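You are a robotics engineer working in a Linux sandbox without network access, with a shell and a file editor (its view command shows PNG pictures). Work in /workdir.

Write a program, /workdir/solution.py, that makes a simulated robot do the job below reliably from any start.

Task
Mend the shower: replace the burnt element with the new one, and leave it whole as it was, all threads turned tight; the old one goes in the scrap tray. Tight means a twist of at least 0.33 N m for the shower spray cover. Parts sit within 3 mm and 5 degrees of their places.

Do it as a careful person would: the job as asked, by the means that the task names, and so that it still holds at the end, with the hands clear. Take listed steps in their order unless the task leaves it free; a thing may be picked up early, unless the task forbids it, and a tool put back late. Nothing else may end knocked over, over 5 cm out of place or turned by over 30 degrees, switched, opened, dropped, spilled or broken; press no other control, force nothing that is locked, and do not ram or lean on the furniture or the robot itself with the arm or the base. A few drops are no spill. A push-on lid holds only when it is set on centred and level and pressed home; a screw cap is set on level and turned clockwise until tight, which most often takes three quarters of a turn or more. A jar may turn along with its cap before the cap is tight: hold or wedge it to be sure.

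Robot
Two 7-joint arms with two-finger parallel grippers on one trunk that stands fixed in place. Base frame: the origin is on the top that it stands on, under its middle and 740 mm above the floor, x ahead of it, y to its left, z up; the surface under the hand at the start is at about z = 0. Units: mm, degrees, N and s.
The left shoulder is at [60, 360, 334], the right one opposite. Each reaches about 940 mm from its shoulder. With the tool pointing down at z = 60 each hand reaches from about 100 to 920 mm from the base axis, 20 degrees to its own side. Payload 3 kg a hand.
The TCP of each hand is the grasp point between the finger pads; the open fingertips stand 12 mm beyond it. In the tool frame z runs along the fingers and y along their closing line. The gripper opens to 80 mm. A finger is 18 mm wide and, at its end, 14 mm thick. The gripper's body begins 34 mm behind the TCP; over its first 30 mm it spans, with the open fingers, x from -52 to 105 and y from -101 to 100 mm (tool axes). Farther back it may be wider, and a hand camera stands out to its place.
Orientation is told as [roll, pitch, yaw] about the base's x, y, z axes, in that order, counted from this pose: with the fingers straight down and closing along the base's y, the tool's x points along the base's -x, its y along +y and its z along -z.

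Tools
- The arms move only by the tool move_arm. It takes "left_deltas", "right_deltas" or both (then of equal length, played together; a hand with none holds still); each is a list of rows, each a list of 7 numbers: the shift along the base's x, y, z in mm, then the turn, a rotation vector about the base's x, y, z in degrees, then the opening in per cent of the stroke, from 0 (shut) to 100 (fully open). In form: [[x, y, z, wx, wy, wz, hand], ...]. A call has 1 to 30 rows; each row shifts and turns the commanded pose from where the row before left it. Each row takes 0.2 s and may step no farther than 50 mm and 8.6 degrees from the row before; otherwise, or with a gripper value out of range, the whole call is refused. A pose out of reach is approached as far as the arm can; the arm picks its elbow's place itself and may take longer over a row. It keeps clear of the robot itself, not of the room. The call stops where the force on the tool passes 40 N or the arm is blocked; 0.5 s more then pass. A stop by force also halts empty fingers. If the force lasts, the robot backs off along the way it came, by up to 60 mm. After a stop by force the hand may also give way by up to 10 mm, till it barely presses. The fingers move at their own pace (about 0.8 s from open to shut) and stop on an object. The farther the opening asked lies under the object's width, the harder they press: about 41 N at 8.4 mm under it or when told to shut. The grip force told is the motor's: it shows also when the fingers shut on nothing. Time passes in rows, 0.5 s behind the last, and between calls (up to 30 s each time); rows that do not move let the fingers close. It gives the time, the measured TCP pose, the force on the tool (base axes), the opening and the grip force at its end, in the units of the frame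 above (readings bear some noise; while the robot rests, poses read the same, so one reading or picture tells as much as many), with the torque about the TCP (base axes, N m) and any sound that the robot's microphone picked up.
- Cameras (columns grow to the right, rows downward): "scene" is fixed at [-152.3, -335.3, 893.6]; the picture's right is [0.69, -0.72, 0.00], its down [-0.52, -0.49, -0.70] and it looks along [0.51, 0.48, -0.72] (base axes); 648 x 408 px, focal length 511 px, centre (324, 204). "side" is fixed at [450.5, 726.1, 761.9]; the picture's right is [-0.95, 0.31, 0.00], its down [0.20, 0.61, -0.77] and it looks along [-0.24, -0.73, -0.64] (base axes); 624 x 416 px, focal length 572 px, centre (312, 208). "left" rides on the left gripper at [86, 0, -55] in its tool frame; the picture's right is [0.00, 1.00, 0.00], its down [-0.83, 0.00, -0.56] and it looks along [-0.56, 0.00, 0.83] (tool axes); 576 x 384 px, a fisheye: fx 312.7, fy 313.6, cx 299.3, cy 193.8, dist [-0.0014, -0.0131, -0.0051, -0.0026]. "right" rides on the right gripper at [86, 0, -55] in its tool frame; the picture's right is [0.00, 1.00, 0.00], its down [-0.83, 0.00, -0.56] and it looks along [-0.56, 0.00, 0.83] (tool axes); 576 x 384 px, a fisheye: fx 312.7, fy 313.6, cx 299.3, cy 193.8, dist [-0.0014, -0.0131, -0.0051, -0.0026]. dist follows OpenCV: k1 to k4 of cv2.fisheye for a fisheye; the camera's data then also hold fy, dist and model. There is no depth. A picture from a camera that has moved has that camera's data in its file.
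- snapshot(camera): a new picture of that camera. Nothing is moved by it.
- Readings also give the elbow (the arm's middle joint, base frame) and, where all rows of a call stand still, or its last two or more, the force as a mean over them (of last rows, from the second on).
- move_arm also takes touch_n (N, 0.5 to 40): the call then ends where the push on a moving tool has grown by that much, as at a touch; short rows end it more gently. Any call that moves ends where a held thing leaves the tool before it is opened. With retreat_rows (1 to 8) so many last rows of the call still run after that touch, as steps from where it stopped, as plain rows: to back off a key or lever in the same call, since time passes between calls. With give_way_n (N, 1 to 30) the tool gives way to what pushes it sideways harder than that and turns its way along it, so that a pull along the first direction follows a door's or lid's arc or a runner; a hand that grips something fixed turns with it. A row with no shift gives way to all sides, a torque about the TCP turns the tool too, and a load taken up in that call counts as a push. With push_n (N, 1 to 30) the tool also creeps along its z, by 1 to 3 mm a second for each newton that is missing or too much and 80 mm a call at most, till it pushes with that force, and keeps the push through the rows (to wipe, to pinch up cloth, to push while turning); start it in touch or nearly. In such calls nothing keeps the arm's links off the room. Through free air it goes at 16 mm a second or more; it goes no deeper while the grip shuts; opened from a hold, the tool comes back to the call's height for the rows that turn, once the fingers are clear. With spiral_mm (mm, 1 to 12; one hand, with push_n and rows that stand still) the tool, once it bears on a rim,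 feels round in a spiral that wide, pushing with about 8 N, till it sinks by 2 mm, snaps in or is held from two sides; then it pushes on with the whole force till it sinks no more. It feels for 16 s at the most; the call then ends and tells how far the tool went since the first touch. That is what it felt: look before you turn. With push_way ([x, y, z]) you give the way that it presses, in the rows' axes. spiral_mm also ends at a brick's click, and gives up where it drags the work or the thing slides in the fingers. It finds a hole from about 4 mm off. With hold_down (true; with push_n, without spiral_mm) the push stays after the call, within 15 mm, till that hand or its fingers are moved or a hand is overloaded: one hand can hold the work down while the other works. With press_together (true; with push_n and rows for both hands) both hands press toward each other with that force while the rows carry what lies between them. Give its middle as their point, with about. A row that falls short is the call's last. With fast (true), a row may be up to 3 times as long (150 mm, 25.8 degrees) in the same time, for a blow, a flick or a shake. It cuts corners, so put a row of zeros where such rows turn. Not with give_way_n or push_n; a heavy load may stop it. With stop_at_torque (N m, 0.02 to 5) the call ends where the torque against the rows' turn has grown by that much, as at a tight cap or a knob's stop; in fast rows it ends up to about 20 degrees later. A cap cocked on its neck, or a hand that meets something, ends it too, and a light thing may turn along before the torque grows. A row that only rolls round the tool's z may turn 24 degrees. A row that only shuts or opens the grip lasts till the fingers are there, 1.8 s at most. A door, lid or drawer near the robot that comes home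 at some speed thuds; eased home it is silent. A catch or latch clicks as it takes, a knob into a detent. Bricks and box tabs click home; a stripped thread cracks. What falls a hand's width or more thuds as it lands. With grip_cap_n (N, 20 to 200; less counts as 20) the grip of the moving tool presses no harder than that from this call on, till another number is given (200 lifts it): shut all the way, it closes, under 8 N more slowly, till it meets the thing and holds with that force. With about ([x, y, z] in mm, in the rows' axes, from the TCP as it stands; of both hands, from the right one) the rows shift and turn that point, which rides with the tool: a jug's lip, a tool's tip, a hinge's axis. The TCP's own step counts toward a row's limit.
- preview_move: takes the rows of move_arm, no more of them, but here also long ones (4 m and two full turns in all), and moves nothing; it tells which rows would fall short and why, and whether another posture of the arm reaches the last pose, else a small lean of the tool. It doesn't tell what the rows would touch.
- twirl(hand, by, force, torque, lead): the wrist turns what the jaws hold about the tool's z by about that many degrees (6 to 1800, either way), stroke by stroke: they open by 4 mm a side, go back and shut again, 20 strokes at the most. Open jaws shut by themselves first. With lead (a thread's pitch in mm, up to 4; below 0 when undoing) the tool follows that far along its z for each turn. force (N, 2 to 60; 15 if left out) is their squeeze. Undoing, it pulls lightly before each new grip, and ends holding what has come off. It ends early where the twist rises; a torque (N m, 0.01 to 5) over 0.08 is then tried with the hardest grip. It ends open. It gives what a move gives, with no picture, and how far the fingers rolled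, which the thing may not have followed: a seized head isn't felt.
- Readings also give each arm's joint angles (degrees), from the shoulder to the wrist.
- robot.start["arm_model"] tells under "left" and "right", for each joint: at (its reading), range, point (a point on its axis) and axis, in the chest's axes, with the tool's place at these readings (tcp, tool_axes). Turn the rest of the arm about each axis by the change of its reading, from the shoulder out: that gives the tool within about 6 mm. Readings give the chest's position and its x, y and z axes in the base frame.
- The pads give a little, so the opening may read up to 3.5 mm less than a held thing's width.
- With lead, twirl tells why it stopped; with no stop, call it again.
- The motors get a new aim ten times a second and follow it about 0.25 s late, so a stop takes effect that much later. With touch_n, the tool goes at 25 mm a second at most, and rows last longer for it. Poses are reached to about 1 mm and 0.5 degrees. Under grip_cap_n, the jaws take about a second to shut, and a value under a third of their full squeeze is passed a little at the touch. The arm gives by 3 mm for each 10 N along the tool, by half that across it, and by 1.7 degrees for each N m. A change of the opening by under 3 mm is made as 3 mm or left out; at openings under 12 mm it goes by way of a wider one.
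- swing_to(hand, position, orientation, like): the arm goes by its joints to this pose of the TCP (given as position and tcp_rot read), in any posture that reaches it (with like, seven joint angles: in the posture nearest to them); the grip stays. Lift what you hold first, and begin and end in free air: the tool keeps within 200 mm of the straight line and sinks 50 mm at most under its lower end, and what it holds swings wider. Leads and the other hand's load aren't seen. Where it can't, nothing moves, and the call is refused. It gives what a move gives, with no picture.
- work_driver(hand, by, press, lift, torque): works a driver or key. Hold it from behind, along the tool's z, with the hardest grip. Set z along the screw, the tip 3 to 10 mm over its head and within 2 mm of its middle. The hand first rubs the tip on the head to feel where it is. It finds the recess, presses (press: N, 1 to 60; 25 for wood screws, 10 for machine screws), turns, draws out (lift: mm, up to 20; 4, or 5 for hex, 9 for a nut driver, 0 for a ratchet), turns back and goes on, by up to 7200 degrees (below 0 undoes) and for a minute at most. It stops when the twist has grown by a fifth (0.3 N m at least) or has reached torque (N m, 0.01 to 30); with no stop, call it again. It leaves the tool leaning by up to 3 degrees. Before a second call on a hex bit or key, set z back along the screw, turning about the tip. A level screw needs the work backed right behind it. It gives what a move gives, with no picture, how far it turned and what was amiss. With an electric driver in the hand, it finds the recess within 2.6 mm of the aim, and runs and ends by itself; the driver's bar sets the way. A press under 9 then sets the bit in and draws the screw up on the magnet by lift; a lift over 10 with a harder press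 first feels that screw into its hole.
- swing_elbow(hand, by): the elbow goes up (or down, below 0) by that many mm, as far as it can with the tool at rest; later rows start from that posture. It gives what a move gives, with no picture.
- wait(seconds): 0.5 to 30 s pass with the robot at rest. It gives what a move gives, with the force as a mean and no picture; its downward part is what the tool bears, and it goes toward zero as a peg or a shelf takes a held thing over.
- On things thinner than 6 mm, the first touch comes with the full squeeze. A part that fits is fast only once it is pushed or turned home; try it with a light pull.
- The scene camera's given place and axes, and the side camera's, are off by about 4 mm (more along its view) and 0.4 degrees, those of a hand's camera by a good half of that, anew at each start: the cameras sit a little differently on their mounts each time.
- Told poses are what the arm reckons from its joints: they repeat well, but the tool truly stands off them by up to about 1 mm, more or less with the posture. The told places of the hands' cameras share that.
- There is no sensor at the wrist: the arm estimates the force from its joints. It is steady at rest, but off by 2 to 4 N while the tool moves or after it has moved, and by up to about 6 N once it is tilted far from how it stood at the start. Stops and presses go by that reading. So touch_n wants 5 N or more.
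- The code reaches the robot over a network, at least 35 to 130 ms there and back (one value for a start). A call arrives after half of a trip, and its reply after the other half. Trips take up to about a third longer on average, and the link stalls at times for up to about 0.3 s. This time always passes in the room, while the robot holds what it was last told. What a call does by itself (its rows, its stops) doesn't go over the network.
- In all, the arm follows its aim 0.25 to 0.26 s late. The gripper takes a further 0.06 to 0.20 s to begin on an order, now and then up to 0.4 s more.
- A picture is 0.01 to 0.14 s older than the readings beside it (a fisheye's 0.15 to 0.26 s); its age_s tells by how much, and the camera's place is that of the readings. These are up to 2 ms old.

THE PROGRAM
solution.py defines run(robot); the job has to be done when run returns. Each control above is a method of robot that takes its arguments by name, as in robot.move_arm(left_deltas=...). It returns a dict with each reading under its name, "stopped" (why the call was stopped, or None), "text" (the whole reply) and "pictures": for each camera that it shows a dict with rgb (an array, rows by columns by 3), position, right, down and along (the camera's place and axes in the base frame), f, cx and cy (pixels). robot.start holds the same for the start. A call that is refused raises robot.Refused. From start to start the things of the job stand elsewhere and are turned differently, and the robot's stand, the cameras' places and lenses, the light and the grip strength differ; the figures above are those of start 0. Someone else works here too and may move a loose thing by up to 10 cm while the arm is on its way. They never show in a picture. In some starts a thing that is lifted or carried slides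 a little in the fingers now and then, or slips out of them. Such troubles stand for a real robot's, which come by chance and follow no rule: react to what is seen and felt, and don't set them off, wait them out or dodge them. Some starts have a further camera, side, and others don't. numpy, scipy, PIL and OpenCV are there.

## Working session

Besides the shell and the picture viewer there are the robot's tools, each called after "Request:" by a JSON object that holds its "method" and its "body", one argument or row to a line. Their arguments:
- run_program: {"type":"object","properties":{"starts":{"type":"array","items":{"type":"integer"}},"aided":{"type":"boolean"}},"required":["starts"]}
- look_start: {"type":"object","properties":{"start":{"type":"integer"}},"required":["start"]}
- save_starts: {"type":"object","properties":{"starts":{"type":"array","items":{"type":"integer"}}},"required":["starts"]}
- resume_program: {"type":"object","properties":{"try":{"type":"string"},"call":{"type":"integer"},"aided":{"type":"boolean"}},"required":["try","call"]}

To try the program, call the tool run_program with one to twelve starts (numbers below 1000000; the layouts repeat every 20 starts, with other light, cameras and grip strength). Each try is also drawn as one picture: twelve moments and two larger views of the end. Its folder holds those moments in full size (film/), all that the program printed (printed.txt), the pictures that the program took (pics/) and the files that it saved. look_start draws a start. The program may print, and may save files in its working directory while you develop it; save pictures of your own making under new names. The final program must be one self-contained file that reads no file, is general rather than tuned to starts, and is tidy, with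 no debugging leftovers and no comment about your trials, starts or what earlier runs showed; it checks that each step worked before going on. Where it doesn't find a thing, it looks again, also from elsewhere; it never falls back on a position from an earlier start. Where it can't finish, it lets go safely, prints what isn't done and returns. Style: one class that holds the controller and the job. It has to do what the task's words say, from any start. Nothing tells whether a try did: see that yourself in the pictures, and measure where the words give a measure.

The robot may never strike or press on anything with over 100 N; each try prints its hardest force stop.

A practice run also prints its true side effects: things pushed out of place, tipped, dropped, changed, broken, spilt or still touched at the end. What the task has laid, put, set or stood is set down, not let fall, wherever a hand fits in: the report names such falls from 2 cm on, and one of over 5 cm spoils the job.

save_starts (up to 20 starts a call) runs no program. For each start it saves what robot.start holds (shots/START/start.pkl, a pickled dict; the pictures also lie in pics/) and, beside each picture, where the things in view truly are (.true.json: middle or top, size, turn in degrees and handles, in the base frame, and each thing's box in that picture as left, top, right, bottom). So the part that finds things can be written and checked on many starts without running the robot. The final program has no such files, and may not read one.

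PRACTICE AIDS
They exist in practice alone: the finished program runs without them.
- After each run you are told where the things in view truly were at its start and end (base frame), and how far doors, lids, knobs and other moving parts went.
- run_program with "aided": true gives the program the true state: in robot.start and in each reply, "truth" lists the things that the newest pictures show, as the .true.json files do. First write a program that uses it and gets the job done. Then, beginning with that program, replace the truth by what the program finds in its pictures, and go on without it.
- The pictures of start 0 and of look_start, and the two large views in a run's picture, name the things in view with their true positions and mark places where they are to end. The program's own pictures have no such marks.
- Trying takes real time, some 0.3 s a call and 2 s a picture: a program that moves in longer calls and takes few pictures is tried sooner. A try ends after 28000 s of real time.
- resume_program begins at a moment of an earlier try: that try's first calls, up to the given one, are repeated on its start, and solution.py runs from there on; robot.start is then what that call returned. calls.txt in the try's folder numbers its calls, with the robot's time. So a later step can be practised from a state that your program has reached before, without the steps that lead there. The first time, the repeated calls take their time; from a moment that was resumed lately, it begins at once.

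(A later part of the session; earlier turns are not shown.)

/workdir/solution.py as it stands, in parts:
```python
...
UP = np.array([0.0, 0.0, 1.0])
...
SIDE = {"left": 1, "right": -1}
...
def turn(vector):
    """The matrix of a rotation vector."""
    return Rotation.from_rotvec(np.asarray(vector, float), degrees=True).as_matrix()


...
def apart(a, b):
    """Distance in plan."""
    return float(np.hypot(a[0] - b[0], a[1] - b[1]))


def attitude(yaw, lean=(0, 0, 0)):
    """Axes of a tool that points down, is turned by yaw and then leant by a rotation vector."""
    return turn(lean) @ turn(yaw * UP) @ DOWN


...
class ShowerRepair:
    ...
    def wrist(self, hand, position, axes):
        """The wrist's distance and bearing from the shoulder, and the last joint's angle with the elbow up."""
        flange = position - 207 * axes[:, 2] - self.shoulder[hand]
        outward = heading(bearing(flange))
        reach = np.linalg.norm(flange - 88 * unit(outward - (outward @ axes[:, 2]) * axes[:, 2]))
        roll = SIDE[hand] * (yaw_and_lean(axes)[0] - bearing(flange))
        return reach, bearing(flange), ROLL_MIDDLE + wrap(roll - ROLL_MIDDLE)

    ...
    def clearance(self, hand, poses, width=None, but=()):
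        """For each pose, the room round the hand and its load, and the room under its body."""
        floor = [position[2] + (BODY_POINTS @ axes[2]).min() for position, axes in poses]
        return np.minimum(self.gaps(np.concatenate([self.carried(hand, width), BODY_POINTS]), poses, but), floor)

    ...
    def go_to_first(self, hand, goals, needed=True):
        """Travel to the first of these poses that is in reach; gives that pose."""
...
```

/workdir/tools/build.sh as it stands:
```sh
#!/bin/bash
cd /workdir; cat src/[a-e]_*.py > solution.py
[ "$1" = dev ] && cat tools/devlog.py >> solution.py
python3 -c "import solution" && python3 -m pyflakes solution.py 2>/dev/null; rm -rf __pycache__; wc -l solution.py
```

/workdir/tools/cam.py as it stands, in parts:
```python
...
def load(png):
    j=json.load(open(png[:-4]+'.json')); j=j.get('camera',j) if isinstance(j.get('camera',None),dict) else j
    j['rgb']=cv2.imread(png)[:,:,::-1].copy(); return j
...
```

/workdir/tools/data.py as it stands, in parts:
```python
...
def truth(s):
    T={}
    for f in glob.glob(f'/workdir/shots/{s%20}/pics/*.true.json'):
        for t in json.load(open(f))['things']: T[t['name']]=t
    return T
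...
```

```bash
cd /workdir && sed -n 341,670p src/e_job.py
```

```text
        self.reach_round("cover")
        self.note_shower(part["top"] + part["thread"], sure=False)
        for _ in range(9):
            rise = self.stroke(1, rise, part["grip"] + 3 * self.retries)
            if rise > part["thread"] - 0.6:
                height = self.pose(hand)[0][2]
                self.shift(hand, 5 * UP, rest=1)
                if self.pose(hand)[0][2] > height + 3:
                    return
                self.relax(hand)
        raise RuntimeError("the cover does not come off its thread")

    def tighten(self, rise):
        """Turn the cover on till its twist has been felt; tells whether it was."""
        hand = self.fitter
        for _ in range(3):
            self.wind_back(-1, rise)
            self.reading = self.robot.twirl(hand=hand, by=540, force=25, lead=PITCH, torque=TIGHT)
            self.aim[hand], rise = self.pose(hand), 0
            if any(words in str(self.reading["stopped"]) for words in ("torque asked for", "too hard")):
                return True
        return False

    def screw_on_cover(self):
        hand, part = self.fitter, PARTS["cover"]
        self.put_back("cover")
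        rise = self.excess("cover")
        self.reach_round("cover")
        for _ in range(6):
            if rise > 1.8:
                rise = self.stroke(-1, rise, 25, most=rise - 1.3)
        tight = self.tighten(rise)
        self.let_go(hand, 80)
        self.note_shower(part["top"] + 1, sure=False)
        home = self.shower_top() < part["top"] + 1.3
        if not home and self.retries < 2:
            self.unscrew_cover()
            self.lift_off("cover")
        if not (tight and home):
            raise RuntimeError("the cover is not screwed home")

    # Elements that lie on the table

    def rate_grip(self, hand, centre, axis, way):
        """One way to grip a lying element, with the room that it leaves and what it costs."""
        spin, roll, pitch, along, depth, margin = way
        normal = unit(UP - axis[2] * axis)
        square = np.column_stack([axis, np.cross(-normal, axis), -normal])
        axes = square @ Rotation.from_euler("XYZ", (roll, -pitch, spin), degrees=True).as_matrix()
        sine = min(1, abs(axis @ axes[:, 1]))
        cosine, endways = np.sqrt(1 - sine ** 2), sine > 0.75
        half = PINS_OUT * sine + 9 * cosine if endways else (ELEMENT_RADIUS + 9 * sine) / cosine
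        skew = 1.5 * cosine if endways else sine
        position = centre + (PIN_LENGTH / 2 if endways else along) * axis - depth * axes[:, 2]
        fingers, strain = finger_points(2 * (half + margin)), self.strain(hand, position, axes)
        poses = [(position - back * axes[:, 2], axes) for back in (0, 12, 25)]
        tips, floor = self.gaps(fingers, poses, ELEMENTS).min(), position[2] + (fingers @ axes[2]).min()
        room = min(self.gaps(BODY_POINTS, poses, ELEMENTS).min(), position[2] + (BODY_POINTS @ axes[2]).min())
        awkward = np.hypot(roll, pitch) / 8 + abs(along) / 10 + (depth - margin) / 4 + 6 * endways + 4 * strain ** 2
        cramped = np.maximum(0, [5 - tips, 1 - tips, 18 - room, 7 - room, 2 - floor, depth - 9]) @ [1, 4, 0.6, 3, 5, 1.6]
        return dict(pose=poses[0], opening=2 * (half + margin), width=2 * PINS_OUT if endways else 20, depth=depth,
                    cost=awkward + cramped + 25 * skew ** 2 + 150 * skew ** 4, room=min(tips + 5, room), strain=strain)

    def element_grips(self, hand, centre, axis, for_passing):
        """Grips of a lying element, the best first; for passing, its pins point toward the hand's camera."""
        def cost(way):
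            return self.rate_grip(hand, centre, axis, way)["cost"]

        if for_passing:
            ways = itertools.product([0], range(-30, 31, 10), (0, 15), [10.5], (4.5, 6.5), (9.5, 5))
        else:
            leans = range(-40, 41, 20)
            limits = (-360, 360), (-55, 55), (-45, 45), (-14, 14), (4.5, SHALLOWEST - 1), (4, 9.5)
            ways = [min(itertools.product([square + off], leans, leans, (-10, 0, 10), (8, 14), [5]), key=cost)
                    for square in (0, 90, 180, -90) for off in (-15, 0, 15)]
            for steps in ((10, 10, 10, 4, -2, 2), (-4, -4, -4, -2, -1, 1)):
                ways = [refine(cost, way, steps, limits) for way in ways]
        grips = [self.rate_grip(hand, centre, axis, way) for way in sorted(ways, key=cost)]
        room, strain = (9, 1) if for_passing else (3, 1.5)
        return [grip for grip in grips if grip["room"] > room and grip["strain"] < strain]

    def pins_in_place(self, hand, centre, axis):
        """Whether the hand's camera shows the pins of an element that is taken to lie so, pointing toward it."""
        view, across = self.look(hand), self.pose(hand)[1][:, 1]
        axes = np.column_stack([across, np.cross(axis, across), axis])
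        found = find_pins(view, centre + PINS_OUT * axis, axes)
        return found is not None and np.linalg.norm(found[0]) < 4.5

    def pick_element(self, hand, name, centre, axis, for_passing):
        """Pick up a lying element; tells whether there was a grip for it."""
        for grip in self.element_grips(hand, centre, axis, for_passing)[:20]:
            (position, axes), width = grip["pose"], grip["width"]
            above = position - 28 * axes[:, 2], axes
            if self.in_reach(hand, above, grip["pose"], above, (above[0] + 60 * UP, axes)):
                break
        else:
            return False
        self.opening[hand] = grip["opening"]
        self.travel(hand, above)
        self.settle(hand)
        if self.approach(hand, position):
            self.settle(hand)
        elif for_passing or grip["depth"] + (position - self.pose(hand)[0]) @ axes[:, 2] > SHALLOWEST + 1:
            raise RuntimeError(f"something is in the way of the {name}")
        position = self.aim[hand][0]
        if for_passing and not self.pins_in_place(hand, centre, axis) or not self.grip(hand, width, 30):
            raise RuntimeError(f"the {name} is no longer where it was seen")
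        centre, axis = axes.T @ (centre - position), axes.T @ axis
        if width < ELEMENT_BODY:
            centre, axis = centre * [1, 0, 1], unit(axis * [1, 0, 1])
        self.note_load(hand, name, centre, axis)
        self.back_off(hand, 28, step=8)
        return True

    def lay_down(self, hand, places, floor=0):
        """Lay the held element on one of these places, as level as may be; a new one, ready to be picked up."""
        load, points = self.load[hand], self.carried(hand)
        opening, poses, regrips, costs = load["width"] + 20, [], [], []
        for (rank, place), yaw, pitch in itertools.product(enumerate(places), range(0, 360, 20), range(-39, 40, 13)):
            axes = attitude(yaw, pitch * heading(yaw + 90))
            axis = axes @ load["axis"]
            poses.append((at(place - axes @ load["centre"], floor - (points @ axes[2]).min()), axes))
            regrips.append((at(place + 10 * axis, 16), attitude(bearing(axis) + 180)))
            costs.append(rank / 10 + 3 * self.strain(hand, *poses[-1]) + 16 * abs(axis[2]) + abs(pitch) / 100)
        costs = costs + 0.5 * np.maximum(0, 20 - self.clearance(hand, poses, opening))
        if load["name"] == "new element":
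            costs += [4 * self.strain(self.helper, *pose) for pose in regrips]
            costs += 0.15 * np.maximum(0, 45 - self.gaps(BODY_POINTS, regrips))
        self.set_down(hand, [poses[i] for i in np.argsort(costs)], opening)

    def put_down(self, hand):
        """Put what the hand holds where it can stay."""
        name = self.load[hand]["name"]
        if "rings" in PARTS[name]:
            self.park(name)
        elif name == "burnt element":
            self.locate_tray(hand)
            self.lay_down(hand, [at(self.places["tray"], 0)], TRAY_FLOOR)
        else:
            self.lay_down(hand, self.free_places(self.pose(hand)[0], hand, self.helper)[:48:3])

    def pick_anyhow(self, name, lying):
        """Have the hand with the better grip pick up an element; gives that hand."""
        costs = {hand: min([np.inf] + [grip["cost"] for grip in self.element_grips(hand, *lying, False)])
                 for hand in SIDE}
        for hand in sorted(SIDE, key=costs.get):
            if self.pick_element(hand, name, *self.locate_element(hand, name), False):
                return hand
        raise RuntimeError(f"there is no grip for the {name} where it lies")

    def pick_for_passing(self, name):
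        """Have the helper pick up an element; one that lies awkwardly is laid elsewhere first."""
        for _ in range(4):
            lying = self.locate_element(self.helper, name)
            if self.pick_element(self.helper, name, *lying, True):
                return
            self.put_down(self.pick_anyhow(name, lying))
        raise RuntimeError(f"the {name} could not be laid ready for passing")

    # The burnt element

    def scrapped(self):
        """Whether something as large as an element is seen in the red tray."""
        view = self.locate_tray(self.fitter)
        grid = raised(plan_grid(self.places["tray"], (80, 80), 2), TRAY_FLOOR + ELEMENT_RADIUS)
        inside = distance_to(dict(self.solids["tray"], wall=np.inf), raised(grid, 0)) < -10
        other = sample(view, "seen", grid) * (1 - sample(view, "red", grid))
        return ring_mean(other, 2, 0, 8)[inside].max() > 0.7

    def scrap_old_element(self):
        name = "burnt element"
        if self.excess(name) is not None:
            self.reach_round(name)
            self.lift_off(name)
            self.put_down(self.fitter)
        elif self.scrapped():
            return
        else:
            self.put_down(self.pick_anyhow(name, self.locate_element(self.fitter, name)))
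        if not self.scrapped():
            raise RuntimeError("the burnt element is not in the tray")

    # The new element

    def socket_yaw(self):
        """The direction of the line through the empty socket's two holes."""
        hand, socket = self.fitter, at(self.axis, SOCKET_TOP)
        for turned in (0, 80, -80):
            for view in self.views_of(hand, socket, 130, slant=20, yaws=[self.easy_yaw(hand, socket) + turned]):
                found = find_pair(view, -view["light"], socket, np.eye(3), 4)
                if found and np.linalg.norm(found[0]) < 2.5:
                    return found[1]
        raise RuntimeError("the socket's holes were not found")

    def pass_element(self):
        """The fitter takes the new element from the helper by its head, crosswise to the helper's jaws."""
        helper, fitter, load = self.helper, self.fitter, self.load[self.helper]
        taking = attitude(0, (SIDE[helper] * 80, 0, 0))
        pins, jaws, tool_y = taking[:, 2], SIDE[helper] * heading(0), heading(90)
        giving = np.column_stack([pins, jaws, np.cross(pins, jaws)])
        giving = giving @ np.column_stack([load["axis"], tool_y, np.cross(load["axis"], tool_y)]).T
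        to_head, options = (ELEMENT["depth"] - ELEMENT_BODY / 2) * pins, []
        for centre in np.array(list(itertools.product((420, 380, 340), (0, 70, -70), (220, 260, 300))), float):
            pose = centre - giving @ load["centre"], giving
            rolled = [(centre + to_head, taking @ turn(roll * UP)) for roll in range(0, 360, 45)]
            if min(self.clearance(helper, [pose]).min(), self.clearance(fitter, rolled).min()) > 30:
                options.append((centre[2] + abs(centre[1]) + 2 * max(0, 140 - apart(centre, self.axis)), pose))
        position, _ = self.go_to_first(helper, [pose for _, pose in sorted(options, key=lambda option: option[0])])
        centre = position + giving @ load["centre"]
        self.settle(helper)
        self.opening[fitter] = 44
        self.travel(fitter, (centre + to_head - 90 * pins, taking))
        self.move(fitter, centre + to_head - 30 * pins)
        if not self.pins_in_place(helper, centre, pins):
            raise RuntimeError("the new element has slid in the fingers")
        if not self.approach(fitter, centre + to_head):
            raise RuntimeError("the new element could not be passed over")
        self.settle(fitter)
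        self.hold_from_above("new element")
        self.let_go(helper, 80)
        self.back_off(helper, 30)
        self.shift(helper, 20 * pins)

    def measure_pins(self):
        """Roll the element before the helper's camera: gives its pins' middle and direction in the fitter's frame."""
        fitter, (position, start) = self.fitter, self.aim[self.fitter]
        middle = (self.load[fitter]["centre"][2] + PINS_OUT) * UP
        rows, places, directions = [], [], []
        for roll in (0, 80, -80, -40, 40):
            if len(places) < 3:
                self.move(fitter, position, start @ turn(SIDE[fitter] * roll * UP))
                view = self.look(self.helper)
                tool, axes = self.pose(fitter)
                if found := find_pins(view, tool + axes @ middle, axes):
                    rows.append(np.hstack([np.eye(2), (axes.T @ start)[:2, :2]]))
                    places.append(found[0])
                    directions.append(found[1])
        if not places:
            raise RuntimeError("the new element's pins were not seen")
        offset = np.linalg.lstsq(np.vstack(rows), np.concatenate(places), rcond=None)[0][:2]
        return middle + at(offset, 0), directions[0] + wrap(np.array(directions) - directions[0], 180).mean()

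    def plug_in_element(self):
        hand, name = self.fitter, "new element"
        if self.sits(name):
            return
        if self.excess(name) is not None:
            self.reach_round(name)
            self.lift_off(name)
            self.put_down(hand)
        holes = self.socket_yaw()
        self.pick_for_passing(name)
        self.pass_element()
        tip, direction = self.measure_pins()
        self.back_off(self.helper, 60)
        self.stand_by(self.helper)
        middle = self.easy_yaw(hand, self.axis)
        self.over_shower(self.grip_height(name) + 22, middle + wrap(holes + direction - middle, 180), tip)
        for offset in [(0, 0), *(1.6 * heading(angle)[:2] for angle in range(0, 360, 60)), (0, 0)]:
            excess = self.lower_in(name, tip, offset)
            if excess < 4.3:
                break
        snapped = self.press_home(name)
        if snapped or excess < 4.3:
            self.leave_in_shower(name, 0)
        if self.load[hand] or not self.sits(name, snapped):
            raise RuntimeError("the new element did not go into its socket")

    # The job

    def withdraw(self):
        """Take both hands clear, putting down what they hold."""
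        for hand in sorted(SIDE, key=lambda hand: self.load[hand] is not None):
            if not self.load[hand]:
                self.let_go(hand, self.width(hand) + 22)
            if np.linalg.norm(self.pose(hand)[0] - self.pose(OTHER[hand])[0]) < 150:
                self.back_off(hand, 110, step=12)
            elif self.pose(hand)[0][2] < 170:
                self.back_off(hand, 28, step=12)
            if self.load[hand]:
                self.put_down(hand)
            self.stand_by(hand)

    def let_down(self):
        """The last resort: set each load down right where it is."""
        for hand in SIDE:
            if self.load[hand]:
                self.touch_down(hand, self.carried(hand)[:, 2].max())
                self.let_go(hand, 80)
                self.back_off(hand, 70, step=12)

    def attempt(self, step, tries):
        """Do a step, starting afresh from empty hands after a setback; tells whether it got done."""
        for self.retries in range(tries):
            try:
                if self.retries:
                    self.withdraw()
                step()
                return True
            except (RuntimeError, ValueError, self.robot.Refused) as setback:
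                print(f"Setback: {setback}")
        return False

    def mend(self):
        steps = {
            "find the shower": self.prepare,
            "take off the cover": lambda: self.take_off("cover"),
            "take off the strainer": lambda: self.take_off("strainer"),
            "take off the chamber with its seal": lambda: self.take_off("chamber"),
            "lay the burnt element in the scrap tray": self.scrap_old_element,
            "plug in the new element": self.plug_in_element,
            "put back the chamber with its seal": lambda: self.put_back("chamber"),
            "put back the strainer": lambda: self.put_back("strainer"),
            "screw on the cover": self.screw_on_cover,
        }
        undone = list(itertools.dropwhile(lambda what: self.attempt(steps[what], 6), steps))
        if not self.attempt(self.withdraw, 3):
            self.attempt(self.let_down, 1)
            undone.append("take the hands clear")
        print(f"Not done: {'; '.join(undone)}." if undone else "The shower is mended.")


def run(robot):
    ShowerRepair(robot).mend()
```

```bash
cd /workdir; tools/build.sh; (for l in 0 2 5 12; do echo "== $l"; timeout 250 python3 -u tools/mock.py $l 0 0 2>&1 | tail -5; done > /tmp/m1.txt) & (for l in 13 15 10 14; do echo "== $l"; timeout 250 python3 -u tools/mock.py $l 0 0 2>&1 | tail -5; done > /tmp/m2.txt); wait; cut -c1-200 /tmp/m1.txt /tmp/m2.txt
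```

```text
1498 solution.py
== 0
The shower is mended.
layout 0 t 581 calls 354 ['new element', 'chamber', 'strainer', 'cover'] 0 {'burnt element': [260.0, 185.0]} tray [260. 185.]
== 2
The shower is mended.
layout 2 t 579 calls 352 ['new element', 'chamber', 'strainer', 'cover'] 0 {'burnt element': [260.0, 185.0]} tray [260. 185.]
== 5
The shower is mended.
layout 5 t 603 calls 357 ['new element', 'chamber', 'strainer', 'cover'] 0 {'burnt element': [260.0, 85.0]} tray [260.  85.]
== 12
The shower is mended.
layout 12 t 559 calls 331 ['new element', 'chamber', 'strainer', 'cover'] 0 {'burnt element': [160.0, 185.0]} tray [160. 185.]
== 13
The shower is mended.
layout 13 t 555 calls 329 ['new element', 'chamber', 'strainer', 'cover'] 0 {'burnt element': [260.0, 285.0]} tray [260. 285.]
== 15
The shower is mended.
layout 15 t 607 calls 360 ['new element', 'chamber', 'strainer', 'cover'] 0 {'burnt element': [260.0, 135.0]} tray [260. 135.]
== 10
The shower is mended.
layout 10 t 557 calls 329 ['new element', 'chamber', 'strainer', 'cover'] 0 {'burnt element': [210.0, 235.0]} tray [210. 235.]
== 14
The shower is mended.
layout 14 t 596 calls 353 ['new element', 'chamber', 'strainer', 'cover'] 0 {'burnt element': [210.0, 135.0]} tray [210. 135.]
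```

```bash
cd /workdir && cat tools/devlog.py; cat tools/data.py | head -40; ls runs | tail -20; ls tools
```

```text
# ---- development logging (never in the final file) ----
import inspect as _inspect, traceback as _tb, time as _time
_LOG = []
def _fmt(x, d=0):
    if isinstance(x, dict): return '<view>' if 'light' in x else '{' + ','.join(f'{k}:{_fmt(v)}' for k, v in x.items()) + '}'
    if isinstance(x, np.ndarray):
        if x.shape == (3, 3):
            y, l = yaw_and_lean(x); return f'R({y:.0f};{l[0]:.0f},{l[1]:.0f})'
        return '[' + ' '.join(f'{v:.1f}' if abs(v) > 2 else f'{v:.2f}' for v in x.ravel()) + ']' if x.size <= 8 else f'<{x.shape}>'
    if isinstance(x, (list, tuple)): return '(' + ', '.join(_fmt(v) for v in x) + ')' if len(x) <= 5 else f'<{len(x)}>'
    if isinstance(x, (float, np.floating)): return f'{x:.2f}'
    return str(x)
_depth = [0]
def _log(s): _LOG.append('  ' * _depth[0] + s)
def _wrap(name, f):
    def g(*a, **k):
        _log(f'{name}({", ".join([_fmt(v) for v in a if not isinstance(v, ShowerRepair)] + [n + "=" + _fmt(v) for n, v in k.items()])})')
        _depth[0] += 1; n = len(_LOG)
        try: r = f(*a, **k)
        except Exception as e:
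            _log(f'!! {type(e).__name__}: {e}'); raise
        finally: _depth[0] -= 1
        if r is not None:
            if len(_LOG) == n: _LOG[-1] += ' -> ' + _fmt(r)
            else: _log(f'{name} -> ' + _fmt(r))
        return r
    return g
_QUIET = set('pose yaw force width last_joint unhidden wrist easy_yaw strain gaps carried clearance waypoints rows route in_reach play move shift back_off look check_loads grip_height note_shower note_place note_tray note_load free_places rate_grip element_grips relax let_go travel settle excess shower_top roll_room lying_at stand_by go_to_first'.split())
for _n, _f in list(vars(ShowerRepair).items()):
    if _inspect.isfunction(_f) and not _n.startswith('_') and _n not in _QUIET and not _inspect.isgeneratorfunction(_f): setattr(ShowerRepair, _n, _wrap(_n, _f))
for _n in [n for n in globals() if n.startswith('find_')] + ['spray_holes', 'fit_mount', 'loose_things']:
    globals()[_n] = _wrap(_n, globals()[_n])
_fo = fit_outline
def fit_outline(*a, **k):
    r = _fo(*a, **k); _log('outline ' + _fmt(r)); return r
_eg = ShowerRepair.element_grips
def _eg2(self, *a):
    r = _eg(self, *a); _log('element_grips ' + _fmt(a) + f' n{len(r)} ' + (_fmt(r[0]) if r else '')); return r
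ShowerRepair.element_grips = _eg2
class _Proxy:
    def __init__(s, robot): s.r = robot; s.start = robot.start; s.Refused = robot.Refused; s.n = 0; s.job = None; s.states = {}
    def __getattr__(s, name):
        def call(**k):
            s.n += 1
            r = getattr(s.r, name)(**k)
            h = k.get('hand') or k.get('camera') or ('left' if 'left_deltas' in k else 'right')
            if name == 'preview_move':
                if 'every row' not in r['text']: _log(f'#{s.n} preview {r["text"][:200]!r}')
                return r
            rows = k.get(h + '_deltas', [])
            o = ' '.join(f'{a}={v}' for a, v in k.items() if not a.endswith('deltas') and a not in ('hand', 'camera'))
            ex = {a: v for a, v in r.items() if not a.startswith(('left_', 'right_', 'chest')) and 'joints allow' not in a and a not in ('t', 'text', 'pictures', 'truth', 'stops so far') and v}
            if name == 'snapshot':
                r0, r = r, dict(s.job.reading, pictures=r['pictures'], truth=r.get('truth')); _log(f'#{s.n} snap {h}')
            elif h in SIDE:
                _log(f'#{s.n} {name[:5]} {h[0]} n{len(rows)} {o} t{r["t"]:.0f} {r[h + "_position"]} {r[h + "_tcp_rot"]} F{r.get(h + "_mean force", r[h + "_wrist_force"])} w{r[h + "_gripper_width"]} g{r[h + "_grasp_force"]} J{[round(j) for j in r[h + "_joint angles"]]} {ex or ""}'.replace(', ', ','))
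                for t in (r.get('truth') or []):
                    if s.job.load[h] and s.job.load[h]['name'].split()[-1] in t['name'] and 'centre' in t: _log(f'   held {t["name"]} {t["centre"]} t{t["tilt"]}')
            if name == 'snapshot':
                s.states[s.n] = dict(hand=h, mount=s.job.mount[h].tolist(), tint=[float(t) for t in s.job.tint.get(h, [])], width=r[h + '_gripper_width'],
                                     poses={a: (r[a + '_position'], r[a + '_tcp_rot']) for a in SIDE}, origin=[float(v) for v in r['pictures'][h]['position']],
                                     solids={a: {b: (c.tolist() if isinstance(c, np.ndarray) else c) for b, c in v.items()} for a, v in s.job.solids.items()},
                                     stack=[f.function for f in _inspect.stack()[1:14] if f.function not in ('g', 'call')], truth=r.get('truth'))
                if r.get('truth'):
                    _log('   T ' + '; '.join(f'{t["name"].replace("shower ", "")} {t["centre"]} y{t["yaw"]:.0f} t{t["tilt"]}'.replace('.0', '').replace(', ', ',') for t in r['truth'] if 'centre' in t and 'leaflet' not in t['name']))
            return r
        return call
def run(robot):
    import pickle
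    p = _Proxy(robot); job = p.job = ShowerRepair(p)
    try: job.mend()
    except Exception:
        _LOG.append(_tb.format_exc()); print('FAILED', _tb.format_exc().splitlines()[-1], 'call', p.n)
    finally:
        print('t', job.reading['t'], 'calls', p.n)
        open('log.txt', 'w').write('\n'.join(_LOG) + '\n'); pickle.dump(p.states, open('states.pkl', 'wb'))
import sys,glob,json,os; sys.path.insert(0,'/workdir/tools')
from cam import *; from mont import montage
def truth(s):
    T={}
    for f in glob.glob(f'/workdir/shots/{s%20}/pics/*.true.json'):
        for t in json.load(open(f))['things']: T[t['name']]=t
    return T
def pics(run): return [f for f in sorted(glob.glob(f'/workdir/runs/{run}/pics/*.png'),key=lambda f:int(os.path.basename(f).split('_')[0])) if '/000_' not in f]
025_start3
025_start4
025_start5
025_start6
025_start7
025_start8
025_start9
026_start1
027_start10
027_start11
027_start12
027_start13
027_start14
027_start15
027_start16
027_start17
027_start18
027_start19
027_start22
027_start25
br.sh
build.sh
cam.py
ctx.sh
data.py
devlib.py
devlog.py
joints.py
kin.py
lastpics.sh
lg.sh
mk.sh
mock.py
mont.py
offline.py
pr.sh
replay.py
rot.py
show.py
t_cal.py
t_elem.py
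t_grip.py
t_park.py
t_pins.py
t_rings.py
t_survey.py
```

```bash
cd /workdir && python3 - <<'E'
import json,glob
for s in range(20):
    th={}
    for f in glob.glob(f'shots/{s}/**/*.true.json',recursive=True):
        d=json.load(open(f))
        for t in (d if isinstance(d,list) else d.get('things',d)):
            th[t['name']]=t
    out=[]
    for k,t in th.items():
        p=t.get('middle') or t.get('top') or t.get('position')
        if any(w in k for w in ('cover','new','tray')): out.append(f"{k}:{[round(v) for v in p]}")
    print(s,' '.join(out))
E
```

```text
Traceback (most recent call last):
  File "<stdin>", line 11, in <module>
TypeError: 'NoneType' object is not iterable
```

```bash
cd /workdir && python3 - <<'E'
import sys; sys.path.insert(0,'tools')
from data import truth
for s in range(20):
    T=truth(s)
    print(s,' '.join(f"{k.replace('shower ','')}:{[round(v) for v in t['centre']]}" for k,t in T.items() if 'centre' in t and any(w in k for w in ('cover','new','tray'))))
E
```

```text
0 new element:[339, -185, 12] spray cover:[275, 0, 121]
1 new element:[304, -244, 12] spray cover:[275, 0, 121] scrap tray:[260, 185, 15]
2 new element:[202, -95, 12] spray cover:[275, 0, 121]
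3 new element:[175, -62, 12] spray cover:[275, 100, 121] scrap tray:[260, 285, 15]
4 new element:[297, -151, 12] spray cover:[225, -50, 121]
5 new element:[279, 14, 11] spray cover:[275, -100, 121]
6 new element:[227, -141, 19] spray cover:[275, 100, 121]
7 new element:[242, 114, 11] spray cover:[275, 0, 121]
8 new element:[170, -152, 12] spray cover:[275, 0, 121] scrap tray:[260, 185, 15]
9 new element:[166, -98, 12] spray cover:[275, 0, 121] scrap tray:[260, 185, 15]
10 new element:[239, -138, 12] spray cover:[225, 50, 121]
11 new element:[337, -190, 12] spray cover:[275, 0, 121]
12 new element:[56, -147, 12] spray cover:[175, 0, 121]
13 new element:[348, -38, 12] spray cover:[275, 100, 121]
14 new element:[128, -46, 12] spray cover:[225, -50, 121]
15 new element:[169, -82, 12] spray cover:[275, -50, 121] scrap tray:[260, 135, 15]
16 new element:[306, -141, 12] spray cover:[275, 0, 121]
17 new element:[350, -152, 21] spray cover:[275, -200, 121] scrap tray:[260, -15, 15]
18 new element:[261, -58, 11] spray cover:[275, 50, 121] scrap tray:[260, 235, 15]
19 new element:[164, -174, 12] spray cover:[275, 0, 121]
```

```bash
cd /workdir && tools/build.sh dev
```

```text
1576 solution.py
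```

Request:
{"method": "run_program", "body": {
  "starts": [44,43],
  "aided": true
}}

```text
start 44: the program ran to its end; ended at 693 s after 458 calls; force stops 0; side effects: none; picture: runs/028_start44/film.png
truly, at the start (base frame, mm): new element middle [297.0, -151.0, 12.0], turned -77.0 degrees; shower spray cover middle [225.0, -50.0, 121.0], turned -90.0 degrees; scrap top [210.0, 135.0, 4.0], turned -90.0 degrees; electric shower leaflet middle [491.0, -13.0, 133.0], turned -74.0 degrees
truly, at the end (base frame, mm): new element middle [225.0, -50.0, 110.0], turned 90.0 degrees; shower spray cover middle [225.0, -50.0, 121.0], turned -33.0 degrees; burnt element middle [214.0, 134.0, 16.0], turned 106.0 degrees; scrap top [210.0, 135.0, 4.0], turned -90.0 degrees
The shower is mended.
t 692.5 calls 458

start 43: the program ran to its end; ended at 718 s after 477 calls; force stops 0; side effects: none; picture: runs/028_start43/film.png
truly, at the start (base frame, mm): new element middle [175.0, -62.0, 12.0], turned 70.0 degrees; shower spray cover middle [275.0, 100.0, 121.0], turned -90.0 degrees; scrap top [260.0, 285.0, 4.0], turned -90.0 degrees; electric shower leaflet middle [527.0, 131.0, 133.0], turned -99.0 degrees; scrap tray middle [260.0, 285.0, 15.0], turned -90.0 degrees
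truly, at the end (base frame, mm): red shower seal middle [275.0, 100.0, 113.0], turned -89.0 degrees; shower strainer middle [275.0, 100.0, 138.0], turned -88.0 degrees; new element middle [275.0, 100.0, 110.0], turned -88.0 degrees; blue heating chamber middle [275.0, 100.0, 113.0], turned -89.0 degrees; shower spray cover middle [275.0, 100.0, 121.0], turned -55.0 degrees; burnt element middle [266.0, 314.0, 16.0], turned 160.0 degrees; scrap top [260.0, 285.0, 4.0], turned -90.0 degrees
The shower is mended.
t 718.4 calls 477
```

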